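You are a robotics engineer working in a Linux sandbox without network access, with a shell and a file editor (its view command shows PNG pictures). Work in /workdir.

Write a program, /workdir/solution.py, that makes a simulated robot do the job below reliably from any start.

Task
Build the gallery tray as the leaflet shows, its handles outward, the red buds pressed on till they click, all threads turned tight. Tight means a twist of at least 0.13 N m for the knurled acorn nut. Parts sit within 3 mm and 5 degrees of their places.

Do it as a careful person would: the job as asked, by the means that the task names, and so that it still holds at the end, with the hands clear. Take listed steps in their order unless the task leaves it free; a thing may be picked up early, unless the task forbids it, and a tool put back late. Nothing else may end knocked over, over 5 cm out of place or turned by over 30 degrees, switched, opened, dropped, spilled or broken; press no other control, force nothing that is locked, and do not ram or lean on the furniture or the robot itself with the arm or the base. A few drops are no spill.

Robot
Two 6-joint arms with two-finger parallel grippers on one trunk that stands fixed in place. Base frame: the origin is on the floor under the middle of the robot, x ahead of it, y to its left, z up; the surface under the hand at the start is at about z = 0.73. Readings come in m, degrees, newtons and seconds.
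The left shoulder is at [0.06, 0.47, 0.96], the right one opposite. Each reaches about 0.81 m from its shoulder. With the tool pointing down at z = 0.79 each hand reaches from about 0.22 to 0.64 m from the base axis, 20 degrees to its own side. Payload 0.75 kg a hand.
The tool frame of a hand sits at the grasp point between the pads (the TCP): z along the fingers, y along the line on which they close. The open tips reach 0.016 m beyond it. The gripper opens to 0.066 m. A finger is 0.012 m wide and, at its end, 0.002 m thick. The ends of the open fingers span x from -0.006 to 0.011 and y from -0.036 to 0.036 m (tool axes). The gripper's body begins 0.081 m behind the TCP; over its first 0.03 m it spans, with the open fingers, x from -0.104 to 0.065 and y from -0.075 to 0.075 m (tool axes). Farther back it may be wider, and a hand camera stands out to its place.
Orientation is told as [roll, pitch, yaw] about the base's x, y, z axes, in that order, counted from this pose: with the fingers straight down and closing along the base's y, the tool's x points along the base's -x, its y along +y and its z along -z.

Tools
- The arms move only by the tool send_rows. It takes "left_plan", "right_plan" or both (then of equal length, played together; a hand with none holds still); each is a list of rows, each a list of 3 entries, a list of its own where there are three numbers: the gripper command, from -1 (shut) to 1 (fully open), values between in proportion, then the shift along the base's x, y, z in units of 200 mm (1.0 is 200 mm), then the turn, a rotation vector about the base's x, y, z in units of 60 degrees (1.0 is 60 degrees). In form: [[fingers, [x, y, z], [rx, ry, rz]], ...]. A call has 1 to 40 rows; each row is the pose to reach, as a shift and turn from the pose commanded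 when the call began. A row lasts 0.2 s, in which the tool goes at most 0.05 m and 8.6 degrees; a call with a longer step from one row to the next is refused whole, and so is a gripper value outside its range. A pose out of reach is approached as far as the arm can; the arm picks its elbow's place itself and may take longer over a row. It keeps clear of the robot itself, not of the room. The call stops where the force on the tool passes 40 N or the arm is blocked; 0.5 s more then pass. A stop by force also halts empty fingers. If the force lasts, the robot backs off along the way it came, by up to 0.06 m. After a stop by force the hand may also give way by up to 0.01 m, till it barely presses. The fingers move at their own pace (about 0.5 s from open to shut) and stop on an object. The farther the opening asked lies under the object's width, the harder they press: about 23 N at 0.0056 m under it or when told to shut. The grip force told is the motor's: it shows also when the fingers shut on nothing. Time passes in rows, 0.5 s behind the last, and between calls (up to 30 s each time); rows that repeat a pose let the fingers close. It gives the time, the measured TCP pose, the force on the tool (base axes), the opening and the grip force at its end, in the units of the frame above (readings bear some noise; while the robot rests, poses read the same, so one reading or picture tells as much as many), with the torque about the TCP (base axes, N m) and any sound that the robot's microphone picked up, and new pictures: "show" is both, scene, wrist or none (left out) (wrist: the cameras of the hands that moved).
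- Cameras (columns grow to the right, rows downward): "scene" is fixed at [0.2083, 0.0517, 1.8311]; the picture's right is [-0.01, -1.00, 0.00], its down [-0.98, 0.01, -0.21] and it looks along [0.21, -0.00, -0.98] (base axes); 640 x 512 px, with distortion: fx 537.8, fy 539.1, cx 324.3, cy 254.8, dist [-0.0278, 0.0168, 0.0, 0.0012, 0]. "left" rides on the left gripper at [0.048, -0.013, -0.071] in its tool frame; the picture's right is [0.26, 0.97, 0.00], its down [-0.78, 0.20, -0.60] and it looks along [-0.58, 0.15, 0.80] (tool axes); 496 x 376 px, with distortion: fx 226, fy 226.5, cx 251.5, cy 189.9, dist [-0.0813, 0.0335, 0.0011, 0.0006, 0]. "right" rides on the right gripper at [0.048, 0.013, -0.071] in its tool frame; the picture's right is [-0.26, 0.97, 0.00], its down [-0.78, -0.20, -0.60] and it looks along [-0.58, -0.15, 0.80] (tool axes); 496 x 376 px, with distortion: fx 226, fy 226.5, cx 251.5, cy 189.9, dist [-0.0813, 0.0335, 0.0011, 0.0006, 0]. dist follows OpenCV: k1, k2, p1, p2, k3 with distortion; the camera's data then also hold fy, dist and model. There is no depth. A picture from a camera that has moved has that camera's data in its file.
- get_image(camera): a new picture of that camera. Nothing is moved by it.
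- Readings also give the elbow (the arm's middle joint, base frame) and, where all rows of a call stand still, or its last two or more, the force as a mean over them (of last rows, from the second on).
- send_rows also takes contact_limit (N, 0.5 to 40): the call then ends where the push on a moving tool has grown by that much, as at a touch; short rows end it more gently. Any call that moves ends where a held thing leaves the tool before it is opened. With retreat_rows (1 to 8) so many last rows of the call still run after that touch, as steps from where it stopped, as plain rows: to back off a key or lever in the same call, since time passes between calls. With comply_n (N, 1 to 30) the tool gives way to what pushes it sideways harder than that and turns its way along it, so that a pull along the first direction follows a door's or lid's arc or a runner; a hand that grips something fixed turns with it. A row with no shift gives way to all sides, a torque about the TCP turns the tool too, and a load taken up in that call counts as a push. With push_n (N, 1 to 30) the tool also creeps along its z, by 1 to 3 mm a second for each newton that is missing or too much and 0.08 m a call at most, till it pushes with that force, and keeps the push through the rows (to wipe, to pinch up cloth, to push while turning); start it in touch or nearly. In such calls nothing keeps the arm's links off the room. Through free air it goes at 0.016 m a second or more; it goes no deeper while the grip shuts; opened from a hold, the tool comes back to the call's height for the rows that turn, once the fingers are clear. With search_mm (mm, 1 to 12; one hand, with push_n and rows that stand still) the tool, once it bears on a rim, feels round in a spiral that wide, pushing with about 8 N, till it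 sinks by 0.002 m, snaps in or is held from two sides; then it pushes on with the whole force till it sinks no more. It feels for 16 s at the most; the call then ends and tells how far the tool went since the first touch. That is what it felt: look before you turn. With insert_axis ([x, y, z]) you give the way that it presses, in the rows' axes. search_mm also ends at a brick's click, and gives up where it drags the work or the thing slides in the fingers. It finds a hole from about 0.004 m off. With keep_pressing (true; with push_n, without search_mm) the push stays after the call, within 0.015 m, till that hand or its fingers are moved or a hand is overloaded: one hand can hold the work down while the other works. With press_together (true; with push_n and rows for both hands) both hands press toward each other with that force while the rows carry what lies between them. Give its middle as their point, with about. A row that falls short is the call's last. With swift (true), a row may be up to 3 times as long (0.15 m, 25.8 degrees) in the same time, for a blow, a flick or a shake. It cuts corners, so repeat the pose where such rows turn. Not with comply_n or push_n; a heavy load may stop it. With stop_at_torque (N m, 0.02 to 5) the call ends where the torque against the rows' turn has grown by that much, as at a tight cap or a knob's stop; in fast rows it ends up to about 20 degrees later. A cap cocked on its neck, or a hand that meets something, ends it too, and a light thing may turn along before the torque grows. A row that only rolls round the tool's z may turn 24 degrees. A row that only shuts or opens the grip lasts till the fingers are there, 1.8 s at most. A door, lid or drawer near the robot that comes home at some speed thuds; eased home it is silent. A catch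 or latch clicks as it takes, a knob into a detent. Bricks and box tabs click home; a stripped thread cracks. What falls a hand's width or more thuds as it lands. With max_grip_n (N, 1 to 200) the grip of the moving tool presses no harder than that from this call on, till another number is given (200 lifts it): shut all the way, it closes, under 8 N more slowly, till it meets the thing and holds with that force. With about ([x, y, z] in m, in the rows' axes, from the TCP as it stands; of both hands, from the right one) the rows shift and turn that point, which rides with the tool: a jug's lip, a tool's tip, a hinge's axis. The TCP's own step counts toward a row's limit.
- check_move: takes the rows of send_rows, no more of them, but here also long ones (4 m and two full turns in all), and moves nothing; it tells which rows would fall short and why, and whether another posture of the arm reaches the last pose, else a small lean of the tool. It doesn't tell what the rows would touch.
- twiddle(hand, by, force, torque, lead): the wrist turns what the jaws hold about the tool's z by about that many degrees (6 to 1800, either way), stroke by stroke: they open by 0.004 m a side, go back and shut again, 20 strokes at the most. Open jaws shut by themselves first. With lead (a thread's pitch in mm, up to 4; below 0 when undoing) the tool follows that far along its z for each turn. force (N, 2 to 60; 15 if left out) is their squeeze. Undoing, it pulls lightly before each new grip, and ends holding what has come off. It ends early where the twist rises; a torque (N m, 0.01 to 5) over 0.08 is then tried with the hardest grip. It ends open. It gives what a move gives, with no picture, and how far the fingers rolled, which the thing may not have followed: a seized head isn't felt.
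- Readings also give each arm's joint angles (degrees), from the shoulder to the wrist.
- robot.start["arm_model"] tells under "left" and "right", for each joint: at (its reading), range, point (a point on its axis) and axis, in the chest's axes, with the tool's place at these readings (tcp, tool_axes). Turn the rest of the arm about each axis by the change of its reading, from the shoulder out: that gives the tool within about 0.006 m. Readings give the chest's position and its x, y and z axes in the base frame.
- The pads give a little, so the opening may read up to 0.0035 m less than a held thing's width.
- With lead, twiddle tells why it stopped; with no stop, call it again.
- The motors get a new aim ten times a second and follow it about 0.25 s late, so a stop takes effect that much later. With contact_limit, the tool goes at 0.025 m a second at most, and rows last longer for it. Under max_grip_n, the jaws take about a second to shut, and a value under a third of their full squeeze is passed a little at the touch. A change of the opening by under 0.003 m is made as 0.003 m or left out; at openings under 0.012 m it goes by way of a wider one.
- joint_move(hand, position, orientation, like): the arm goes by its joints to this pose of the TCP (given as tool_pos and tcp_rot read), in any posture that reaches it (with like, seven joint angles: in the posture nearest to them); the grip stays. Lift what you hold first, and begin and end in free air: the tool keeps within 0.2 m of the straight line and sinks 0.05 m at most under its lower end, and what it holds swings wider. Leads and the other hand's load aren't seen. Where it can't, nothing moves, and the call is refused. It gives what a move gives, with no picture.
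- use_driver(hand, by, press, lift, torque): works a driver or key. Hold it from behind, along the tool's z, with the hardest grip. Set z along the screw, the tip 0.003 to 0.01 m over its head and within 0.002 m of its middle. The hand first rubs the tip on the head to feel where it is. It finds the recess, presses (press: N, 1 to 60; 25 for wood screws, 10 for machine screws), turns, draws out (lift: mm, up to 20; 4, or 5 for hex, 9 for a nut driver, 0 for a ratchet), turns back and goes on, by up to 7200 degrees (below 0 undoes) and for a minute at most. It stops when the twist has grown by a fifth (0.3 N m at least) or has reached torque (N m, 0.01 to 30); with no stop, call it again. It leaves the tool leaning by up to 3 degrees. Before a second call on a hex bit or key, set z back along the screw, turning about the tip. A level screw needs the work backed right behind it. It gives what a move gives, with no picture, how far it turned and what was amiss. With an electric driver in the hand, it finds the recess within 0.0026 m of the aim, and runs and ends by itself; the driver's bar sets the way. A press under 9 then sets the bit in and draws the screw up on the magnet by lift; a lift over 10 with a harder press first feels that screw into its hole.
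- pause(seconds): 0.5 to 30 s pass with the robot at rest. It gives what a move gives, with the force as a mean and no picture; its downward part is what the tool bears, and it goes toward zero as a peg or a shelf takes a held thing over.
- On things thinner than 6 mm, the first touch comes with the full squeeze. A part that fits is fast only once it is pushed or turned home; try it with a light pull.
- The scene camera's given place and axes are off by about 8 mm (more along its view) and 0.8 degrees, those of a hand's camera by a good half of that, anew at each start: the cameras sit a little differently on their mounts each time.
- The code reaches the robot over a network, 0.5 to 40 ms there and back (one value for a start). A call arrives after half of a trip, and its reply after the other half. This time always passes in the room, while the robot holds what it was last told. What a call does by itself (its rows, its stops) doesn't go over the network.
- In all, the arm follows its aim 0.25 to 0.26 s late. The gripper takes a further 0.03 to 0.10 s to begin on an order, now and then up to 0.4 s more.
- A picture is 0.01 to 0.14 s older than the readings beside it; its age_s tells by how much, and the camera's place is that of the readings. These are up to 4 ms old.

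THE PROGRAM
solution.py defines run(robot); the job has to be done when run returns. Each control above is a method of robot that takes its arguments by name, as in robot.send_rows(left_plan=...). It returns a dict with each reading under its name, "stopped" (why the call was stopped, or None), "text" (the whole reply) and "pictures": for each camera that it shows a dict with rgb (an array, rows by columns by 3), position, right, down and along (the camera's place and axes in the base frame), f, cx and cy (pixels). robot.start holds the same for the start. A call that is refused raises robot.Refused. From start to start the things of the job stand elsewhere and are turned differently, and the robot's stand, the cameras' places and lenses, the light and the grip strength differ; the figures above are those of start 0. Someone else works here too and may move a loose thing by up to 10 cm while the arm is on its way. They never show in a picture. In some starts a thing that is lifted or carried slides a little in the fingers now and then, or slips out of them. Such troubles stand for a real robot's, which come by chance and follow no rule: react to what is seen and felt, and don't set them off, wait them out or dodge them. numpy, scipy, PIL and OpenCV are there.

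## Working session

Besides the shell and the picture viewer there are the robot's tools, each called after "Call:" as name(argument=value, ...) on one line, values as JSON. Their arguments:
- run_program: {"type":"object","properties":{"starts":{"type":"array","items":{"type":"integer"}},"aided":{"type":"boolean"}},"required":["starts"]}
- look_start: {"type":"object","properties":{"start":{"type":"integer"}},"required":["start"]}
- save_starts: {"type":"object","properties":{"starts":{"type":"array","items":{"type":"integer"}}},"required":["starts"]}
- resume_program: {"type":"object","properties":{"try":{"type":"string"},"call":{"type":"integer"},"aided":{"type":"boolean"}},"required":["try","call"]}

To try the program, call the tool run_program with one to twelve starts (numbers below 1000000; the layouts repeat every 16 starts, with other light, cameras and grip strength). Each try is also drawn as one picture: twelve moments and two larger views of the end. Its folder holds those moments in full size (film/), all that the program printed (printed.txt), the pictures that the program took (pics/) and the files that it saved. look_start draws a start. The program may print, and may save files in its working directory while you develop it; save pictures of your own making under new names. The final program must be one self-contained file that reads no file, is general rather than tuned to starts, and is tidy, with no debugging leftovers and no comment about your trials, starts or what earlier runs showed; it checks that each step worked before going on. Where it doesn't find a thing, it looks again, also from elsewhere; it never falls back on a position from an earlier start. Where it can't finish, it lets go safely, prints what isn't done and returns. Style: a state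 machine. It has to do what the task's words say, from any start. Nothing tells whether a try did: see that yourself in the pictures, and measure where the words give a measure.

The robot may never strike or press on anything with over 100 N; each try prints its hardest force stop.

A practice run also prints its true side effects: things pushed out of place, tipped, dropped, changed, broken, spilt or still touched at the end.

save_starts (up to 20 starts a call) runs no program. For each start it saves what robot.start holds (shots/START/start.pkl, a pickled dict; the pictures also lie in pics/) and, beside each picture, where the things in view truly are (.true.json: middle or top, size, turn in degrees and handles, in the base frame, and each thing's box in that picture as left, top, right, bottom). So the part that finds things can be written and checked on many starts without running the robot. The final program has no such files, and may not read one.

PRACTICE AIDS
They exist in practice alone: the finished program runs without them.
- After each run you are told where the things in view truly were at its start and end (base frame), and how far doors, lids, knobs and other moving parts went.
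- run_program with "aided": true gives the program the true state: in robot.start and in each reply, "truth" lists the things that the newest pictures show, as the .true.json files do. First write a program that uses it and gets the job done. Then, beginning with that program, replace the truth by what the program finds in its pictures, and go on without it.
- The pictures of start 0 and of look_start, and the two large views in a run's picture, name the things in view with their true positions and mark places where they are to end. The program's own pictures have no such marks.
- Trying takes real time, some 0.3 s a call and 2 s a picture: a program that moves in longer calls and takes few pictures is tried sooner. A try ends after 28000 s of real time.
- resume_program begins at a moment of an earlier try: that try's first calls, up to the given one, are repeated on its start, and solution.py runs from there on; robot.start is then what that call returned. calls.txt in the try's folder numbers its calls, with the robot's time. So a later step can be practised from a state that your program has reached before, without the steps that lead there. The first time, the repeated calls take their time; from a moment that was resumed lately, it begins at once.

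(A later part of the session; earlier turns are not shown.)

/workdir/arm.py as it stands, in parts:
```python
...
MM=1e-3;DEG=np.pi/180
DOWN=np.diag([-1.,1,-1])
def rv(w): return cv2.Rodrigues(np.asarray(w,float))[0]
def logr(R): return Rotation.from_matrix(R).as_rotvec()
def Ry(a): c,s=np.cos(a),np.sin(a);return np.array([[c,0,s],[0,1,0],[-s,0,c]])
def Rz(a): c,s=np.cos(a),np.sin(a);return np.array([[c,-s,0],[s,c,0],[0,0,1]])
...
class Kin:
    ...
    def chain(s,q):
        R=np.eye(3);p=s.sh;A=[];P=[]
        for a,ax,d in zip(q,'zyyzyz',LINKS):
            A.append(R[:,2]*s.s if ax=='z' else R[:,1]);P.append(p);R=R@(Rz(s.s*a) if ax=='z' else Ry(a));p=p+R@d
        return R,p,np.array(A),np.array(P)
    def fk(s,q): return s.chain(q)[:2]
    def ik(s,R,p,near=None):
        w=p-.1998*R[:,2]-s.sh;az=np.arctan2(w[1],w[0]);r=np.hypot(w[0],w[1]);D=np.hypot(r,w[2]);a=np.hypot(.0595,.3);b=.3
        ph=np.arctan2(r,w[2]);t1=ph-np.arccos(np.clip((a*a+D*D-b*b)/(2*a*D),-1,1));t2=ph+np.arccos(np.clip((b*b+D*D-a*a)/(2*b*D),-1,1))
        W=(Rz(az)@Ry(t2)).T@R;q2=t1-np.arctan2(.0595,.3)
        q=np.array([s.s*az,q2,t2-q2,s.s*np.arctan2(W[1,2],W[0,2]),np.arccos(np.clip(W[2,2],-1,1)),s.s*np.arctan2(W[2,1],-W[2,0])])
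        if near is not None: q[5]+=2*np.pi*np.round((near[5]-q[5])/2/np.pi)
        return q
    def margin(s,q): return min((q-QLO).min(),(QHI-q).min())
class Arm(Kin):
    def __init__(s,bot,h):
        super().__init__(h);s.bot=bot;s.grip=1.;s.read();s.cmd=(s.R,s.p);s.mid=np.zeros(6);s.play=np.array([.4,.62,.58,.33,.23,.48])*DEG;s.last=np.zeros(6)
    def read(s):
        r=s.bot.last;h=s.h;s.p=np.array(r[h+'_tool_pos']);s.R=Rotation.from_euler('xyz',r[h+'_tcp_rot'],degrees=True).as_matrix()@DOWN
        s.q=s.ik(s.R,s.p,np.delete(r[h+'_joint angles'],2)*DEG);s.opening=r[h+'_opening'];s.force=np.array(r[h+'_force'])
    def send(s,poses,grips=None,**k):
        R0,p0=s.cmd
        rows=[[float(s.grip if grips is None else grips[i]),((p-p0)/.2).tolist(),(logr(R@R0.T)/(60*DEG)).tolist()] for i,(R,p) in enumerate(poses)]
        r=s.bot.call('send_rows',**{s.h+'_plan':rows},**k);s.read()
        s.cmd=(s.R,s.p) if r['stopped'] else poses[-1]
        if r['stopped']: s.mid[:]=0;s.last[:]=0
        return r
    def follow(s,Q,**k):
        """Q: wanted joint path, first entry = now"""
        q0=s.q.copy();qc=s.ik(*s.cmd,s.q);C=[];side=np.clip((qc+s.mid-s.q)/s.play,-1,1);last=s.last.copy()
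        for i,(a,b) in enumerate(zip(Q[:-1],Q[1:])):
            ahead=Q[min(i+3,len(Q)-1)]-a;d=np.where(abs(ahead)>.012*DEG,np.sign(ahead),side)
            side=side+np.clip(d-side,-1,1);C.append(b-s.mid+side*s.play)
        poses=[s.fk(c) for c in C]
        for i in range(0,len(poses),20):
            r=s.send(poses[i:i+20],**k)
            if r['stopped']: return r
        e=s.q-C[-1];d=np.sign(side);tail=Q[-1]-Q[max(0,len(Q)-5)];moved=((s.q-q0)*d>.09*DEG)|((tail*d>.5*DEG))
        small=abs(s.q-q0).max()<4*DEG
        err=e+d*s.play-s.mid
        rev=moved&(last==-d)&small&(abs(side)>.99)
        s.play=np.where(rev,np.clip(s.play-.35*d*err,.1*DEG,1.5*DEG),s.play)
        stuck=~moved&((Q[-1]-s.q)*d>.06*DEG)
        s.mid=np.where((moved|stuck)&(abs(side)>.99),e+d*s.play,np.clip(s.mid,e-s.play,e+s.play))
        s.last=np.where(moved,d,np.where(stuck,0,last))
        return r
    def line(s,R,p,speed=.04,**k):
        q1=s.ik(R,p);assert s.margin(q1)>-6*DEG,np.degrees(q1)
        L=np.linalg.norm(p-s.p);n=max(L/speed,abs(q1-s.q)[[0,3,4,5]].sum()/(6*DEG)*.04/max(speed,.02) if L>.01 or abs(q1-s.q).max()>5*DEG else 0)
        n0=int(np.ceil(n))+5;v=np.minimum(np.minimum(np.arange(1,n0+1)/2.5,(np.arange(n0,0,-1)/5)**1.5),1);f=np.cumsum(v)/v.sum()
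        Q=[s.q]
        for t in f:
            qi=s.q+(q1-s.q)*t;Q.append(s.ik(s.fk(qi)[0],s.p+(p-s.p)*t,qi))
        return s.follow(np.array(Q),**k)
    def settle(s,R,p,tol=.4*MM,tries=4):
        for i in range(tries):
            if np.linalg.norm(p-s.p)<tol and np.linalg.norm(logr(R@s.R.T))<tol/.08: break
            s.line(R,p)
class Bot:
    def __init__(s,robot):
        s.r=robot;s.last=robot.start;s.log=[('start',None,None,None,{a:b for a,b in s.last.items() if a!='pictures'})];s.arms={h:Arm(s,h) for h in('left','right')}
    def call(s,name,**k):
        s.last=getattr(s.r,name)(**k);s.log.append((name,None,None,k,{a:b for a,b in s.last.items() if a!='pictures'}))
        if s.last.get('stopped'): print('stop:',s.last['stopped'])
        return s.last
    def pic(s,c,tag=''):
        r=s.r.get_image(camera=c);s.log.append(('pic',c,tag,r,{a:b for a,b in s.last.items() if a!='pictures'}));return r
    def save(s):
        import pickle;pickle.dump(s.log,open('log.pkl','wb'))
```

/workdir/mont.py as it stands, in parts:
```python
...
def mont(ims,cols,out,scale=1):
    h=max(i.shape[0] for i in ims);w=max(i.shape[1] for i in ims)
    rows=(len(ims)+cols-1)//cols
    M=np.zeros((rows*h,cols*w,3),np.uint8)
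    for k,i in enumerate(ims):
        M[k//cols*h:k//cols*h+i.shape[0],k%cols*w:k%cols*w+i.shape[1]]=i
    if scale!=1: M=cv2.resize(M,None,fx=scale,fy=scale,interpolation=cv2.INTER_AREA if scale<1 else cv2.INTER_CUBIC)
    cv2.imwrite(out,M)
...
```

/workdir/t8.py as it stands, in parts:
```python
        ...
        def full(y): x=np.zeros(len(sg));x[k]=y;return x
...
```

```bash
cd /workdir && head -30 runs/009*/printed.txt
```

```text
jump [0.1 0.  0.6] [-0.8, 0.3, -22.9] [24.7 27.3 82.3  0.9 70.7  1.4]
jump [ 0.3 -0.1 -0.8] [-0.8, 0.4, -22.9] [24.7 27.4 82.3  0.9 70.7  1.4]
jump [ 1.4 -0.2  0. ] [-0.8, 0.3, -23.0] [24.7 27.7 81.9  0.9 70.8  1.4]
jump [ 0.7 -0.4  0. ] [-0.8, 0.3, -23.0] [24.6 27.8 81.7  0.9 70.8  1.3]
jump [ 2.   1.1 -0.3] [-0.8, 0.3, -22.9] [24.4 28.1 81.2  0.9 71.   1.1]
jump [ 1.3 -0.3  0.1] [-0.8, 0.3, -23.0] [24.4 28.3 80.9  0.9 71.2  1.1]
jump [0.3 0.1 1.1] [-0.8, 0.3, -23.0] [24.4 28.3 80.7  0.9 71.3  1.1]
jump [1.5 0.7 0. ] [-0.8, 0.3, -23.0] [24.2 28.5 80.4  0.9 71.4  0.9]
roll [1.7 0.5 0. ] [-1.0, 0.3, -23.6] [24.  28.8 79.9  1.1 71.6  0.1]
roll [0.  0.3 0. ] [-1.0, 0.3, -23.5] [24.  28.8 79.9  1.  71.7  0.2]
roll [ 1.2 -0.4 -0.2] [-0.9, 0.6, -23.7] [24.  29.2 79.2  1.  72.2  0. ]
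roll [ 1.1 -0.7  0.1] [-1.2, 0.3, -23.7] [23.9 29.2 79.2  1.2 72.  -0.2]
roll [0.5 0.2 0. ] [-1.1, 0.2, -23.7] [23.9 29.2 79.1  1.1 71.9 -0.2]
roll [ 1.3 -0.2 -0.6] [-1.0, 0.4, -23.7] [23.9 29.6 78.5  1.1 72.3 -0.2]
roll [ 0.7  0.3 -0.1] [-0.9, 0.4, -23.7] [23.9 29.7 78.4  0.9 72.3 -0.2]
roll [0.9 0.2 0. ] [-1.0, 0.2, -23.8] [23.8 29.8 78.4  1.  72.2 -0.4]
plain [ 1.6 -0.6 -0.6] [-1.0, 0.2, -23.8] [23.8 30.1 77.9  1.  72.2 -0.4]
plain [0.3 0.  0.9] [-1.0, 0.2, -23.8] [23.8 30.1 77.7  1.  72.4 -0.4]
plain [ 2.3 -0.7 -0.6] [-1.0, 0.2, -23.7] [23.7 30.6 77.   1.  72.7 -0.4]
plain [0.2 0.  0. ] [-1.0, 0.2, -23.7] [23.7 30.6 76.9  1.  72.7 -0.4]
plain [ 1.2 -0.6 -0.4] [-1.0, 0.3, -23.7] [23.7 31.  76.4  1.  73.  -0.3]
plain [0.2 0.2 0.1] [-1.0, 0.3, -23.7] [23.7 31.  76.3  1.  73.  -0.3]
plain [1.3 0.4 0.5] [-1.0, 0.2, -23.6] [23.6 31.1 76.   1.  73.1 -0.3]
plain [ 1.1  0.5 -0.7] [-1.0, 0.2, -23.5] [23.5 31.3 75.8  1.  73.1 -0.3]
q5 [ 0.5 -0.2  0.5] [-1.0, 0.6, -23.5] [23.5 31.7 75.1  1.  73.8 -0.3]
q5 [ 0.3 -0.1  0. ] [-1.0, 0.5, -23.5] [23.5 31.7 75.1  1.  73.7 -0.3]
q5 [-0.6  0.4  0. ] [-1.0, 0.7, -23.5] [23.5 31.7 75.1  1.  74.  -0.3]
q5 [0. 0. 0.] [-1.0, 0.7, -23.5] [23.5 31.7 75.1  1.  74.  -0.3]
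q5 [-0.6  0.3  0. ] [-1.0, 1.0, -23.5] [23.5 31.7 75.1  1.  74.2 -0.3]
q5 [-0.5  0.2  0. ] [-1.0, 1.1, -23.5] [23.5 31.7 75.1  1.  74.4 -0.3]
```

```bash
cd /workdir
cat > t7.py <<'E'
from arm import *
import pickle
from scipy.optimize import least_squares
A=pickle.load(open('v/arm.pkl','rb'));out={}
np.set_printoptions(linewidth=200,suppress=True,precision=2)
for (run,h),(he,D) in A.items():
    D=[d for d in D if d['inl'][0]>.55 and d['inl'][1]>60];K=Kin(h)
    if len(D)<6: continue
    for d in D: C=np.linalg.inv(d['H']+np.diag([1e4]*3+[1e2]*3))+np.diag([.0005**2]*3+[.002**2]*3);d['W']=np.linalg.cholesky(np.linalg.inv(C)).T
    def err(x,d):
        R,p=K.fk(d['q']+x[:6]);c=p+R@he[1]+x[6:];R=R@he[0];return np.r_[d['c']-c,cv2.Rodrigues(d['R']@R.T)[0][:,0]]
    sg=np.r_[[.04]*6,[.004]*3]
    x=least_squares(lambda x:np.r_[np.concatenate([d['W']@err(x*sg,d) for d in D]),x],np.zeros(9),loss='soft_l1').x*sg
    out[int(run.split('start')[1]),h]=(x,he);E=np.array([err(x,d) for d in D])
    if run.endswith(('16','17','t0')): print(run,h,x[:6]/DEG,x[6:]*1e3,np.median(abs(E),0)*np.r_[[1e3]*3,[57.3]*3])
X=np.array([v[0] for v in out.values()])*np.r_[[57.3]*6,[1e3]*3];print(X.std(0));print(np.corrcoef(X.T))
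pickle.dump(out,open('v/off.pkl','wb'))
E
python t7.py
python - <<'E'
s=open('/workdir/arm.py').read()
i=s.index('class Arm(Kin)');j=s.index('class Bot')
s=s[:i]+'''class Arm(Kin):
    def __init__(s,bot,h):
        super().__init__(h);s.bot=bot;s.grip=1.;s.off=np.zeros(9);s.read();s.cmd=s.fk(s.raw);s.mid=np.zeros(6)
    def read(s):
        r=s.bot.last;h=s.h;p=np.array(r[h+'_tool_pos']);R=Rotation.from_euler('xyz',r[h+'_tcp_rot'],degrees=True).as_matrix()@DOWN
        q=np.delete(r[h+'_joint angles'],2)*DEG;R1,p1,A,P=s.chain(q)
        J=np.r_[np.cross(A,p1-P).T/.0001,A.T/(.06*DEG),np.eye(6)/(.04*DEG)]
        s.raw=q+np.linalg.lstsq(J,np.r_[(p-p1)/.0001,logr(R@R1.T)/(.06*DEG),np.zeros(6)],rcond=None)[0]
        s.opening=r[h+'_opening'];s.force=np.array(r[h+'_force'])
    @property
    def R(s): return s.fk(s.raw+s.off[:6])[0]
    @property
    def p(s): return s.fk(s.raw+s.off[:6])[1]+s.off[6:]
    def solve(s,R,p,near=None): return s.ik(R,p-s.off[6:],near)-s.off[:6]
    def play(s,q):
        p=s.fk(q)[1]-s.sh;return np.array([.31,max(1.85*np.hypot(p[0],p[1])-.26,.25),.36,.25,.05,.35])*DEG
    def send(s,poses,grips=None,**k):
        R0,p0=s.cmd
        rows=[[float(s.grip if grips is None else grips[i]),((p-p0)/.2).tolist(),(logr(R@R0.T)/(60*DEG)).tolist()] for i,(R,p) in enumerate(poses)]
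        r=s.bot.call('send_rows',**{s.h+'_plan':rows},**k);s.read()
        s.cmd=poses[-1]
        if r['stopped']: s.resync()
        return r
    def resync(s): s.read();s.cmd=s.fk(s.raw);s.mid[:]=0
    def follow(s,Q,**k):
        q0=s.raw.copy();play=s.play(Q[-1]);side=np.clip((s.ik(*s.cmd,q0)+s.mid-q0)/play,-1,1);C=[]
        dead=np.array([.04,.04,.05,.08,.06,.1])*DEG
        for i,(a,b) in enumerate(zip(Q[:-1],Q[1:])):
            ahead=Q[min(i+3,len(Q)-1)]-Q[max(min(i,len(Q)-4),0)];side=np.where(abs(ahead)>dead,np.sign(ahead),side*.5);C.append(b-s.mid+side*play)
        poses=[s.fk(c) for c in C]
        for i in range(0,len(poses),20):
            r=s.send(poses[i:i+20],**k)
            if r['stopped']: return r
        e=s.raw-C[-1];gain=np.where(abs(Q[-1]-q0).max()>2*DEG,1,.6)
        s.mid=np.where(abs(side)==1,s.mid+gain*(e+side*play-s.mid),np.clip(s.mid,e-1.2*play,e+1.2*play))
        return r
    def path(s,R,p,speed=.04):
        q1=s.solve(R,p);assert s.margin(q1)>-8*DEG,np.degrees(q1)
        p0=s.fk(s.raw)[1];R1,p1=s.fk(q1);L=np.linalg.norm(p1-p0);qs=[s.raw+(q1-s.raw)*t for t in np.linspace(0,1,7)];Rs=[s.fk(q)[0] for q in qs]
        turn=sum(np.linalg.norm(logr(a@b.T)) for a,b in zip(Rs[:-1],Rs[1:]))
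        n=max(L/speed,turn/(6.5*DEG)*min(.03/speed,2) if speed<.03 else turn/(6.5*DEG))
        if n<1 and L<.006: f=[.7,1]
        else: n0=int(np.ceil(n))+2;v=np.minimum(np.minimum(np.arange(1,n0+1)/1.6,np.arange(n0,0,-1)**1.5/4),1);f=np.cumsum(v)/v.sum()
        Q=[s.raw]
        for t in f:
            qi=s.raw+(q1-s.raw)*t;Q.append(s.ik(s.fk(qi)[0],p0+(p1-p0)*t,qi))
        return np.array(Q)
    def line(s,R,p,speed=.04,**k): return s.follow(s.path(R,np.array(p,float),speed),**k)
    def settle(s,R,p,tol=.8*MM,tries=4,speed=.04):
        for i in range(tries):
            if np.linalg.norm((p-s.p)*[1,1,.5])<tol and np.linalg.norm(logr(R@s.R.T))<tol/.06: break
            s.line(R,p,speed)
        return i
    def fingers(s,width=None,**k):
        s.grip=-1. if width is None else float(np.clip(width/.033-1,-1,1));return s.send([s.cmd],**k)
'''+s[j:]
open('/workdir/arm.py','w').write(s)
E
cat > xp.py <<'E'
import pickle,os,time
from arm import *
np.set_printoptions(linewidth=250,suppress=True,precision=2)
def setup(robot):
    b=Bot(robot);n=int(os.getcwd().split('start')[-1].split('_')[0]);O=pickle.load(open('/workdir/v/off.pkl','rb'))
    for h,a in b.arms.items():
        a.off=O[n,h][0];a.grip=-1. if robot.start[h+'_finger_force']>3 else a.opening/.033-1
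    return b,b.arms['left'],b.arms['right']
def T(yaw,tilt=0,side=0): return Rz(yaw*DEG)@Ry(-tilt*DEG)@rv([side*DEG,0,0])@DOWN
def truth(b,name,near=None,cam='scene'):
    r=b.pic(cam);L=[t for t in r['truth'] if name in t['name']]
    if near is not None: L.sort(key=lambda t:np.linalg.norm(np.array(t['centre'])[:2]-np.array(near)[:2]))
    t=L[0] if L else None
    if t: print('   truth',name,t['centre'],t['yaw'],t['tilt'])
    return t
def st(a,tag=''): r=a.bot.last;print(tag,'t',r['t'],(a.p*1e3).round(1),'F',r[a.h+'_force'],'T',r[a.h+'_wrist_torque'],'open',r[a.h+'_opening'],r[a.h+'_finger_force'])
def said(b): print('   text:',[l for l in b.last['text'].split('\n') if not l.startswith(('left_','right_','chest','t:','left joints','right joints'))])
E
cat > solution.py <<'E'
import sys; sys.path.insert(0,'/workdir')
from xp import *
def run(robot):
    b,a,r=setup(robot)
    for name,R,p in (('near side',T(90),[.54-.0925+.001,.338,.759]),('short end',T(0),[.54,.338-.1325+.001,.759])):
        p=np.array(p);a.grip=-.4
        a.line(R,p+[0,0,.06]);a.line(R,p+[0,0,.022]);n=a.settle(R,p+[0,0,.022]);print('settle',n,(a.p-p)*1e3)
        a.line(R,p,.008);st(a,'down');a.fingers();st(a,'shut');b.pic('left')
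        a.line(R,p+[0,0,.03],.006);st(a,'up');truth(b,'plate',cam='left')
        a.line(R,p+[0,0,.08],.01);st(a,'up');truth(b,'plate',cam='left');b.pic('scene')
        b.call('pause',seconds=3);st(a,'wait');truth(b,'plate',cam='left')
        a.line(R,p+[0,0,.003],.01);a.fingers(.02);a.line(R,p+[0,0,.06]);truth(b,'plate',cam='left')
    b.save()
E
```

```text
003_start0 left [ 1.68  0.11  0.01 -4.08 -1.1  -2.02] [-2.   -1.93  1.7 ] [0.61 0.09 0.8  0.17 0.12 0.05]
003_start0 right [ 0.13 -0.14 -0.03  0.71  1.06 -0.07] [ 4.4  -2.29 -0.45] [0.18 0.55 1.48 0.17 0.21 0.05]
004_start16 left [ 1.33  0.08 -0.38 -4.09 -1.1  -2.47] [-5.32 -2.87 -0.45] [0.39 0.86 1.04 0.16 0.34 0.06]
004_start16 right [-0.13 -0.07 -0.15  0.43  0.85 -0.16] [ 2.27 -0.38 -1.06] [0.54 1.07 0.68 0.17 0.12 0.05]
004_start17 left [-0.46 -0.44  0.4   1.87 -0.86  1.19] [-0.71  1.11 -0.46] [0.4  0.62 0.24 0.11 0.13 0.06]
004_start17 right [-1.29 -0.26 -0.22  4.08  2.    0.79] [ 6.11 -2.62 -1.77] [0.63 1.24 0.68 0.21 0.18 0.06]
[0.75 0.28 0.43 2.42 1.57 2.3  4.28 1.63 1.46]
[[ 1.    0.63 -0.26 -0.98 -0.15 -0.18 -0.28 -0.48  0.23]
 [ 0.63  1.   -0.68 -0.7   0.3  -0.18  0.05 -0.26  0.18]
 [-0.26 -0.68  1.    0.34 -0.63  0.09 -0.25  0.19  0.51]
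 [-0.98 -0.7   0.34  1.    0.12  0.17  0.31  0.51 -0.21]
 [-0.15  0.3  -0.63  0.12  1.   -0.05  0.9   0.04 -0.57]
 [-0.18 -0.18  0.09  0.17 -0.05  1.   -0.    0.19 -0.12]
 [-0.28  0.05 -0.25  0.31  0.9  -0.    1.    0.15 -0.39]
 [-0.48 -0.26  0.19  0.51  0.04  0.19  0.15  1.    0.02]
 [ 0.23  0.18  0.51 -0.21 -0.57 -0.12 -0.39  0.02  1.  ]]
```

Call:
run_program(starts=[16], aided=true)

```text
start 16: the program ran to its end; ended at 45 s after 37 calls; force stops 0; side effects: none; picture: runs/010_start16/film.png
truly, at the start (base frame, m): cast foot frame middle [0.54, 0.045, 0.779], turned -90.0 degrees; chased oblong plate middle [0.54, 0.338, 0.747], turned -90.0 degrees; baluster middle [0.403, 0.175, 0.755], turned -90.0 degrees; baluster middle [0.349, 0.185, 0.755], turned 39.0 degrees; baluster middle [0.427, 0.282, 0.755], turned -90.0 degrees; baluster middle [0.285, 0.18, 0.738], turned 89.0 degrees; baluster middle [0.335, 0.08, 0.755], turned -31.0 degrees; baluster middle [0.349, 0.455, 0.755], turned 113.0 degrees; gallery rail middle [0.54, -0.252, 0.751], turned -90.0 degrees; scroll handle middle [0.372, -0.306, 0.756], turned -90.0 degrees; scroll handle middle [0.372, 0.396, 0.756], turned 90.0 degrees; rosette middle [0.391, -0.095, 0.744], turned -135.0 degrees; rosette middle [0.329, 0.135, 0.744], turned -148.0 degrees; knurled acorn nut middle [0.314, -0.144, 0.749], turned 62.0 degrees; knurled acorn nut middle [0.377, -0.253, 0.749], turned -16.0 degrees; knurled acorn nut middle [0.288, -0.021, 0.739], turned -105.0 degrees
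truly, at the end (base frame, m): cast foot frame middle [0.54, 0.045, 0.779], turned -90.0 degrees; chased oblong plate middle [0.541, 0.335, 0.747], turned -89.0 degrees; baluster middle [0.403, 0.175, 0.755], turned -90.0 degrees; baluster middle [0.349, 0.185, 0.755], turned 39.0 degrees; baluster middle [0.427, 0.282, 0.755], turned -90.0 degrees; baluster middle [0.285, 0.18, 0.738], turned 89.0 degrees; baluster middle [0.335, 0.08, 0.755], turned -31.0 degrees; baluster middle [0.349, 0.455, 0.755], turned 113.0 degrees; gallery rail middle [0.54, -0.252, 0.751], turned -90.0 degrees; scroll handle middle [0.372, -0.306, 0.756], turned -90.0 degrees; scroll handle middle [0.372, 0.396, 0.756], turned 90.0 degrees; rosette middle [0.391, -0.095, 0.744], turned -135.0 degrees; rosette middle [0.329, 0.135, 0.744], turned -148.0 degrees; knurled acorn nut middle [0.314, -0.144, 0.749], turned 62.0 degrees; knurled acorn nut middle [0.377, -0.253, 0.749], turned -16.0 degrees; knurled acorn nut middle [0.288, -0.021, 0.739], turned -105.0 degrees
settle 3 [ 0.16  0.86 21.71]
down t 10.6 [448.1 337.9 760.4] F [-0.5, 0.7, 0.8] T [0.04, 0.05, 0.05] open 0.0194 0.2
shut t 11.5 [448.5 337.9 760.2] F [-1.8, -0.4, 5.0] T [-0.12, -0.02, -0.06] open 0.0027 25.6
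up t 13.5 [445.1 339.8 781.7] F [1.1, -0.8, -7.7] T [-0.04, 0.25, -0.03] open 0.0034 26.1
   truth plate [0.534, 0.34, 0.758] -90.0 7
up t 15.6 [447.7 338.4 838.2] F [-0.2, 0.3, -6.3] T [0.0, 0.23, 0.03] open 0.0051 26.1
   truth plate [0.534, 0.339, 0.8] -90.0 16
wait t 19.2 [447.7 338.4 838.2] F [0.7, -0.4, -7.1] T [-0.01, 0.28, 0.07] open 0.0051 26.3
   truth plate [0.535, 0.339, 0.801] -90.0 16
   truth plate [0.54, 0.338, 0.747] -90.0 0
settle 1 [-0.02 -0.13 22.13]
down t 31.5 [539.3 207.1 760.4] F [-1.2, 0.8, 5.7] T [0.05, 0.11, -0.02] open 0.02 0.5
shut t 32.5 [540.1 206.8 760.6] F [5.8, -3.2, 7.4] T [0.02, 0.31, -0.03] open 0.0027 25.9
up t 34.4 [539.  206.4 781.4] F [3.2, -1.3, -7.1] T [-0.29, -0.11, -0.05] open 0.0034 26.1
   truth plate [0.539, 0.337, 0.758] -90.0 5
up t 36.6 [539.1 206.4 837.7] F [-0.3, 0.4, -5.9] T [-0.31, -0.1, -0.04] open 0.0054 26.1
   truth plate [0.539, 0.331, 0.786] -90.0 17
wait t 40.1 [539.1 206.4 837.7] F [1.2, 0.3, -5.7] T [-0.32, 0.01, -0.06] open 0.0054 25.8
   truth plate [0.54, 0.331, 0.787] -89.0 18
   truth plate [0.541, 0.335, 0.747] -89.0 0
```

```bash
cd /workdir && cat mont.py; ls runs/010_start16/pics runs/010_start16/film
```

```text
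import sys,cv2,numpy as np
def mont(ims,cols,out,scale=1):
    h=max(i.shape[0] for i in ims);w=max(i.shape[1] for i in ims)
    rows=(len(ims)+cols-1)//cols
    M=np.zeros((rows*h,cols*w,3),np.uint8)
    for k,i in enumerate(ims):
        M[k//cols*h:k//cols*h+i.shape[0],k%cols*w:k%cols*w+i.shape[1]]=i
    if scale!=1: M=cv2.resize(M,None,fx=scale,fy=scale,interpolation=cv2.INTER_AREA if scale<1 else cv2.INTER_CUBIC)
    cv2.imwrite(out,M)
if __name__=='__main__':
    out=sys.argv[1];cols=int(sys.argv[2]);sc=float(sys.argv[3])
    mont([cv2.imread(f) for f in sys.argv[4:]],cols,out,sc)
runs/010_start16/film:
00_0s.png
01_5s.png
02_11s.png
03_16s.png
04_16s.png
05_22s.png
06_22s.png
07_28s.png
08_34s.png
09_37s.png
10_43s.png
11_45s.png

runs/010_start16/pics:
000_left.json
000_left.png
000_right.json
000_right.png
000_scene.json
000_scene.png
011_left.json
011_left.png
013_left.json
013_left.png
016_left.json
016_left.png
017_scene.json
017_scene.png
019_left.json
019_left.png
024_left.json
024_left.png
031_left.json
031_left.png
034_left.json
034_left.png
036_left.json
036_left.png
037_scene.json
037_scene.png
039_left.json
039_left.png
044_left.json
044_left.png
```

```bash
cd /workdir && P=runs/010_start16/pics; python mont.py v/a.png 3 0.8 $P/011_left.png $P/016_left.png $P/017_scene.png $P/031_left.png $P/036_left.png $P/037_scene.png
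```

```text
(no output)
```

View /workdir/v/a.png

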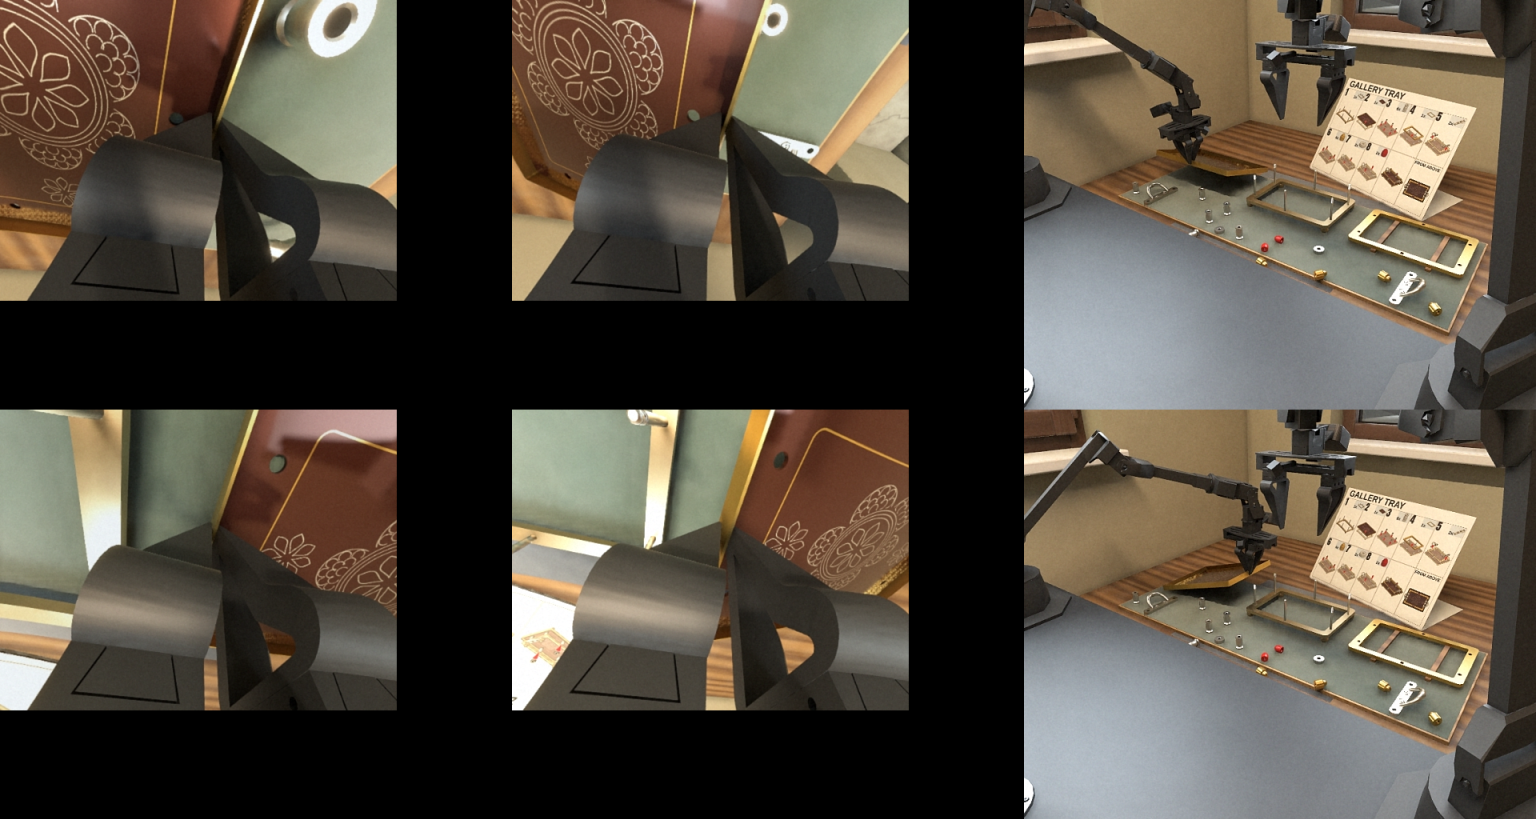

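```bash
cd /workdir
cat > solution.py <<'E'
import sys; sys.path.insert(0,'/workdir')
from xp import *
def run(robot):
    b,l,r=setup(robot)
    for a,name,R,p in ((l,'frame',T(90),[.54-.072,.045+.05,.766]),(l,'frame',T(0),[.54,.045+.112,.766]),(r,'rail',T(90),[.54-.072,-.252,.760]),(r,'rail',T(0),[.54,-.252-.114,.760])):
        p=np.array(p);a.grip=.0;h=a.h
        a.line(R,p+[0,0,.10]);a.line(R,p+[0,0,.022]);n=a.settle(R,p+[0,0,.022]);print(name,'settle',n,(a.p-p)*1e3)
        a.line(R,p,.008);st(a,'down');a.fingers();st(a,'shut');b.pic(h)
        a.line(R,p+[0,0,.02],.006);st(a,'up');truth(b,name,cam=h)
        a.line(R,p+[0,0,.06],.01);st(a,'up');truth(b,name,cam=h)
        b.call('pause',seconds=2);st(a,'wait');truth(b,name,cam=h)
        a.line(R,p+[0,0,.002],.01);a.fingers(.03);a.line(R,p+[0,0,.1]);truth(b,name,cam=h)
    b.save()
E
```

```text
(no output)
```

Call:
run_program(starts=[16], aided=true)

```text
start 16: the program ran to its end; ended at 85 s after 72 calls; force stops 0; side effects: none; picture: runs/011_start16/film.png
truly, at the start (base frame, m): cast foot frame middle [0.54, 0.045, 0.779], turned -90.0 degrees; chased oblong plate middle [0.54, 0.338, 0.747], turned -90.0 degrees; baluster middle [0.403, 0.175, 0.755], turned -90.0 degrees; baluster middle [0.349, 0.185, 0.755], turned 39.0 degrees; baluster middle [0.427, 0.282, 0.755], turned -90.0 degrees; baluster middle [0.285, 0.18, 0.738], turned 89.0 degrees; baluster middle [0.335, 0.08, 0.755], turned -31.0 degrees; baluster middle [0.349, 0.455, 0.755], turned 113.0 degrees; gallery rail middle [0.54, -0.252, 0.751], turned -90.0 degrees; scroll handle middle [0.372, -0.306, 0.756], turned -90.0 degrees; scroll handle middle [0.372, 0.396, 0.756], turned 90.0 degrees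; rosette middle [0.391, -0.095, 0.744], turned -135.0 degrees; rosette middle [0.329, 0.135, 0.744], turned -148.0 degrees; knurled acorn nut middle [0.314, -0.144, 0.749], turned 62.0 degrees; knurled acorn nut middle [0.377, -0.253, 0.749], turned -16.0 degrees; knurled acorn nut middle [0.288, -0.021, 0.739], turned -105.0 degrees
truly, at the end (base frame, m): cast foot frame middle [0.542, 0.048, 0.779], turned -90.0 degrees; chased oblong plate middle [0.54, 0.338, 0.747], turned -90.0 degrees; baluster middle [0.403, 0.175, 0.755], turned -90.0 degrees; baluster middle [0.349, 0.185, 0.755], turned 39.0 degrees; baluster middle [0.427, 0.282, 0.755], turned -90.0 degrees; baluster middle [0.285, 0.18, 0.738], turned 89.0 degrees; baluster middle [0.335, 0.08, 0.755], turned -31.0 degrees; baluster middle [0.349, 0.455, 0.755], turned 113.0 degrees; gallery rail middle [0.541, -0.253, 0.751], turned -90.0 degrees; scroll handle middle [0.372, -0.306, 0.756], turned -90.0 degrees; scroll handle middle [0.372, 0.396, 0.756], turned 90.0 degrees; rosette middle [0.391, -0.095, 0.744], turned -135.0 degrees; rosette middle [0.329, 0.135, 0.744], turned -148.0 degrees; knurled acorn nut middle [0.314, -0.144, 0.749], turned 62.0 degrees; knurled acorn nut middle [0.377, -0.253, 0.749], turned -15.0 degrees; knurled acorn nut middle [0.288, -0.021, 0.739], turned -105.0 degrees
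.14, -0.18, 0.05] open 0.0158 25.7
up t 13.2 [466.4  97.2 776.3] F [1.2, -0.5, -9.0] T [-0.03, 0.18, 0.01] open 0.0158 26.1
   truth frame [0.539, 0.046, 0.785] -89.0 5
up t 15.2 [470.8  94.5 828. ] F [7.6, -5.6, -8.1] T [0.03, 0.19, 0.18] open 0.0157 25.7
   truth frame [0.545, 0.044, 0.811] -89.0 25
wait t 17.7 [470.8  94.5 828. ] F [6.8, -5.7, -7.3] T [0.1, 0.25, 0.16] open 0.0154 26.1
   truth frame [0.545, 0.044, 0.811] -89.0 26
   truth frame [0.532, 0.04, 0.779] -90.0 0
frame settle 2 [ 0.43  0.33 21.31]
down t 30.9 [537.8 158.  763.9] F [-7.0, 4.5, 1.4] T [-0.01, -0.05, 0.03] open 0.0326 0.0
shut t 31.8 [536.4 155.3 763.3] F [-2.3, 2.4, 3.7] T [-0.13, -0.09, 0.05] open 0.0158 26.1
up t 33.5 [536.9 155.6 777.6] F [0.0, -1.5, -7.6] T [0.09, -0.01, -0.05] open 0.0158 26.1
   truth frame [0.532, 0.042, 0.786] -90.0 4
up t 35.5 [538.7 154.6 825.4] F [-0.5, -1.5, -8.2] T [0.06, -0.04, -0.05] open 0.015 25.8
   truth frame [0.534, 0.041, 0.81] -90.0 16
wait t 38.0 [538.7 154.6 825.4] F [1.8, -1.7, -8.2] T [0.15, 0.06, -0.07] open 0.015 26.0
   truth frame [0.534, 0.041, 0.811] -90.0 17
   truth frame [0.542, 0.048, 0.779] -90.0 0
rail settle 2 [ 0.03  0.6  21.69]
down t 51.1 [ 467.6 -251.7  761.5] F [0.6, 0.5, 2.2] T [-0.02, 0.06, -0.02] open 0.033 0.1
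shut t 52.0 [ 467.1 -251.9  760.9] F [-1.5, -0.3, 4.6] T [0.05, -0.15, 0.01] open 0.0138 26.1
up t 53.8 [ 464.8 -252.6  772.8] F [0.4, 0.3, -6.0] T [-0.03, 0.14, -0.03] open 0.0138 26.0
   truth rail [0.536, -0.253, 0.761] -90.0 1
up t 55.7 [ 468.4 -251.2  819.9] F [0.6, 0.9, -5.8] T [0.04, 0.17, -0.03] open 0.0138 25.7
   truth rail [0.54, -0.251, 0.809] -90.0 1
wait t 58.2 [ 468.4 -251.2  819.9] F [1.7, 1.6, -4.9] T [0.07, 0.13, -0.03] open 0.0138 25.9
   truth rail [0.54, -0.251, 0.81] -90.0 0
   truth rail [0.539, -0.252, 0.751] -90.0 0
rail settle 3 [ 0.27 -1.02 22.4 ]
down t 73.0 [ 538.4 -365.2  760.3] F [-1.8, -1.5, 2.3] T [-0.08, 0.04, -0.02] open 0.0328 0.1
shut t 73.9 [ 538.9 -365.2  759.8] F [0.4, -0.8, 5.6] T [0.08, 0.16, -0.07] open 0.0186 25.9
up t 75.6 [ 538.6 -367.3  774.4] F [0.3, 1.1, -6.4] T [-0.23, -0.04, -0.06] open 0.0186 26.0
   truth rail [0.539, -0.253, 0.761] -90.0 2
up t 77.6 [ 542.2 -366.9  821.5] F [2.9, 1.1, -5.9] T [-0.31, -0.01, 0.01] open 0.0186 25.8
   truth rail [0.543, -0.253, 0.808] -90.0 2
wait t 80.1 [ 542.2 -366.9  821.5] F [3.3, 0.8, -5.4] T [-0.34, -0.06, 0.0] open 0.0186 26.2
   truth rail [0.543, -0.253, 0.809] -90.0 2
   truth rail [0.541, -0.253, 0.751] -90.0 0
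```

```bash
cd /workdir && head -22 runs/011*/printed.txt
```

```text
frame settle 3 [-0.03  0.28 21.5 ]
down t 10.5 [466.   96.5 764.2] F [-2.9, 2.8, 1.3] T [-0.03, -0.02, 0.0] open 0.033 0.2
shut t 11.4 [466.6  97.  763.9] F [-2.8, 3.8, 2.3] T [-0.14, -0.18, 0.05] open 0.0158 25.7
up t 13.2 [466.4  97.2 776.3] F [1.2, -0.5, -9.0] T [-0.03, 0.18, 0.01] open 0.0158 26.1
   truth frame [0.539, 0.046, 0.785] -89.0 5
up t 15.2 [470.8  94.5 828. ] F [7.6, -5.6, -8.1] T [0.03, 0.19, 0.18] open 0.0157 25.7
   truth frame [0.545, 0.044, 0.811] -89.0 25
wait t 17.7 [470.8  94.5 828. ] F [6.8, -5.7, -7.3] T [0.1, 0.25, 0.16] open 0.0154 26.1
   truth frame [0.545, 0.044, 0.811] -89.0 26
   truth frame [0.532, 0.04, 0.779] -90.0 0
frame settle 2 [ 0.43  0.33 21.31]
down t 30.9 [537.8 158.  763.9] F [-7.0, 4.5, 1.4] T [-0.01, -0.05, 0.03] open 0.0326 0.0
shut t 31.8 [536.4 155.3 763.3] F [-2.3, 2.4, 3.7] T [-0.13, -0.09, 0.05] open 0.0158 26.1
up t 33.5 [536.9 155.6 777.6] F [0.0, -1.5, -7.6] T [0.09, -0.01, -0.05] open 0.0158 26.1
   truth frame [0.532, 0.042, 0.786] -90.0 4
up t 35.5 [538.7 154.6 825.4] F [-0.5, -1.5, -8.2] T [0.06, -0.04, -0.05] open 0.015 25.8
   truth frame [0.534, 0.041, 0.81] -90.0 16
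wait t 38.0 [538.7 154.6 825.4] F [1.8, -1.7, -8.2] T [0.15, 0.06, -0.07] open 0.015 26.0
   truth frame [0.534, 0.041, 0.811] -90.0 17
   truth frame [0.542, 0.048, 0.779] -90.0 0
rail settle 2 [ 0.03  0.6  21.69]
down t 51.1 [ 467.6 -251.7  761.5] F [0.6, 0.5, 2.2] T [-0.02, 0.06, -0.02] open 0.033 0.1
```

```bash
cd /workdir
cat > lay.py <<'E'
import pickle,numpy as np,cv2,glob
from g0 import *
ims=[]
for s in range(16):
    P=pickle.load(open(glob.glob(f'v/00*start{s+16}.pkl')[0],'rb'));T={}
    st=pickle.load(open(f'shots/{s}/start.pkl','rb'))
    L=list(st['truth']) if 'truth' in st else []
    for c in P: L+=c.truth
    K=[]
    for t in L:
        if not any(t['name']==k['name'] and np.linalg.norm(np.subtract(t['centre'],k['centre']))<(.012 if t['size'][0]<.05 else .05) for k in K): K.append(t)
    im=np.full((215,480,3),255,'u1');U=lambda p:(int((.66-p[1])*420),int((.73-p[0])*420))
    def rect(c,R,a,b,col,th=1): cv2.polylines(im,[np.array([U(np.array(c)+R@[x*a,y*b,0]) for x,y in((1,1),(1,-1),(-1,-1),(-1,1))])],True,col,th)
    m=P[0].mat;rect(m.p,m.R,.438,.164,(0,160,0))
    for y in(.47,-.47): cv2.circle(im,U([.06,y]),int(.585*420),(200,200,200))
    for t in K:
        n=t['name'];c=t['centre'];R=Rz(t['yaw'])
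        if 'frame' in n: rect(c,R,.12,.08,(0,0,0),2)
        elif 'plate' in n: rect(c,R,.1325,.0925,(0,0,160),2)
        elif 'rail' in n: rect(c,R,.124,.079,(0,160,200),2)
        elif 'handle' in n: rect(c,R,.025,.054,(120,120,120));cv2.circle(im,U(c+R@[.02,0,0]),2,(0,0,0),-1)
        else:
            col={'balu':(255,0,0),'rose':(200,0,200),'knur':(0,170,255),'enam':(0,0,255)}.get(n[:4])
            if col: cv2.circle(im,U(c),4,col,-1 if t['tilt']<5 else 1)
    cv2.putText(im,str(s),(5,20),0,.6,(0,0,0));ims.append(im)
from mont import mont
mont(ims,3,'v/a.png')
E
python lay.py
```

```text
(no output)
```

View /workdir/v/a.png

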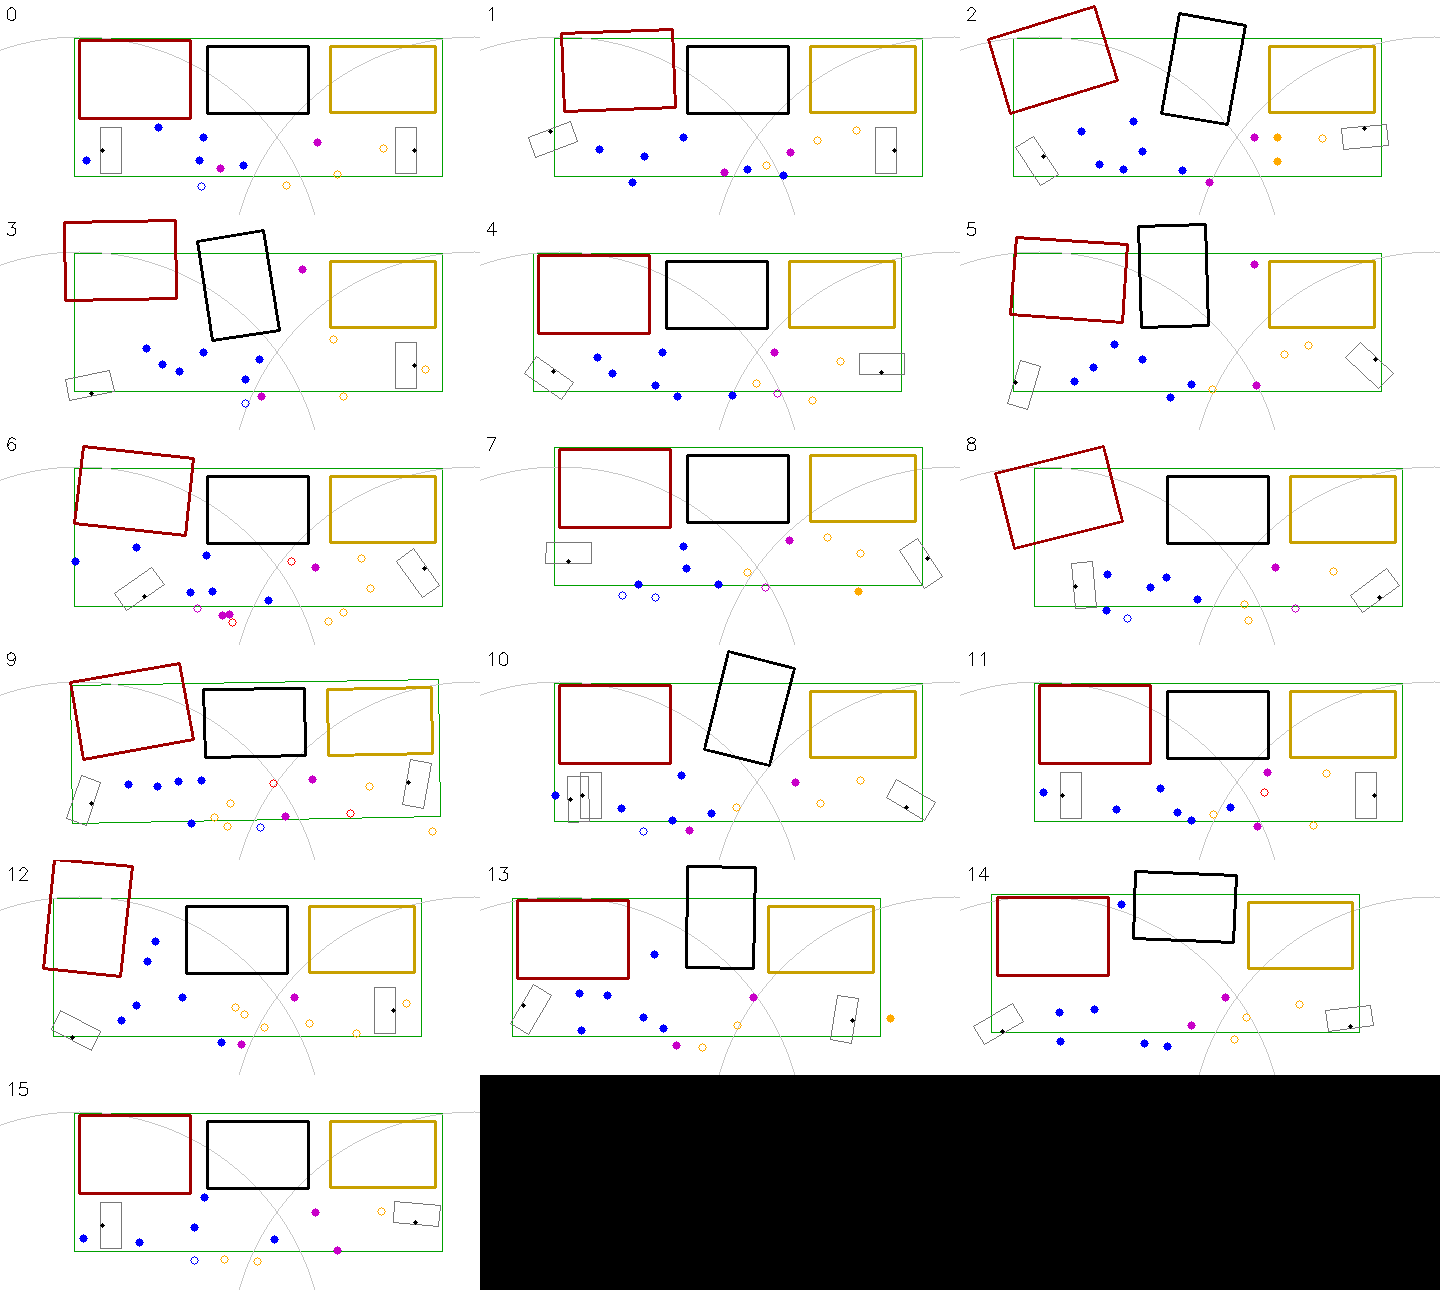

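```bash
cd /workdir
cat > solution.py <<'E'
import sys; sys.path.insert(0,'/workdir')
from xp import *
def run(robot):
    b,a,r=setup(robot);name='frame';h='left'
    for R,z in ((T(90,12),.769),(T(90,12),.781),(T(90,-8,-4),.769)):
        t=truth(b,name);p=np.array(t['centre'])+Rz((t['yaw']+90)*DEG)@[-.072,0,0];p[2]=z;a.grip=.0
        R=Rz((t['yaw']+90)*DEG)@R
        if z==.769 and R[1,2]>0: R=T(90+t['yaw']+90,0,0)@np.eye(3);R=Ry(-5*DEG)@rv([-12*DEG,0,0])@R
        else: R=Ry(-3*DEG)@rv([-14*DEG,0,0])@T(90+t['yaw']+90)
        print(a.solve(R,p)/DEG)
        up=-R[:,2]
        a.line(R,p+[0,0,.10]);a.line(R,p+[0,0,.07]);n=a.settle(R,p+[0,0,.07]);print(name,'settle',n,(a.p-p)*1e3)
        a.line(R,p,.012);a.settle(R,p,tries=2);st(a,'down');a.fingers();st(a,'shut');b.pic(h)
        a.line(R,p+[0,0,.02],.006);st(a,'up');truth(b,name,cam=h)
        a.line(R,p+[0,0,.06],.01);st(a,'up');truth(b,name,cam=h)
        b.call('pause',seconds=2);st(a,'wait');truth(b,name,cam=h)
        a.line(R,p+[-.003,.003,.002],.01);a.fingers(.03);a.line(R,p+[0,0,.1])
        if z==.781: break
    b.save()
E
```

```text
(no output)
```

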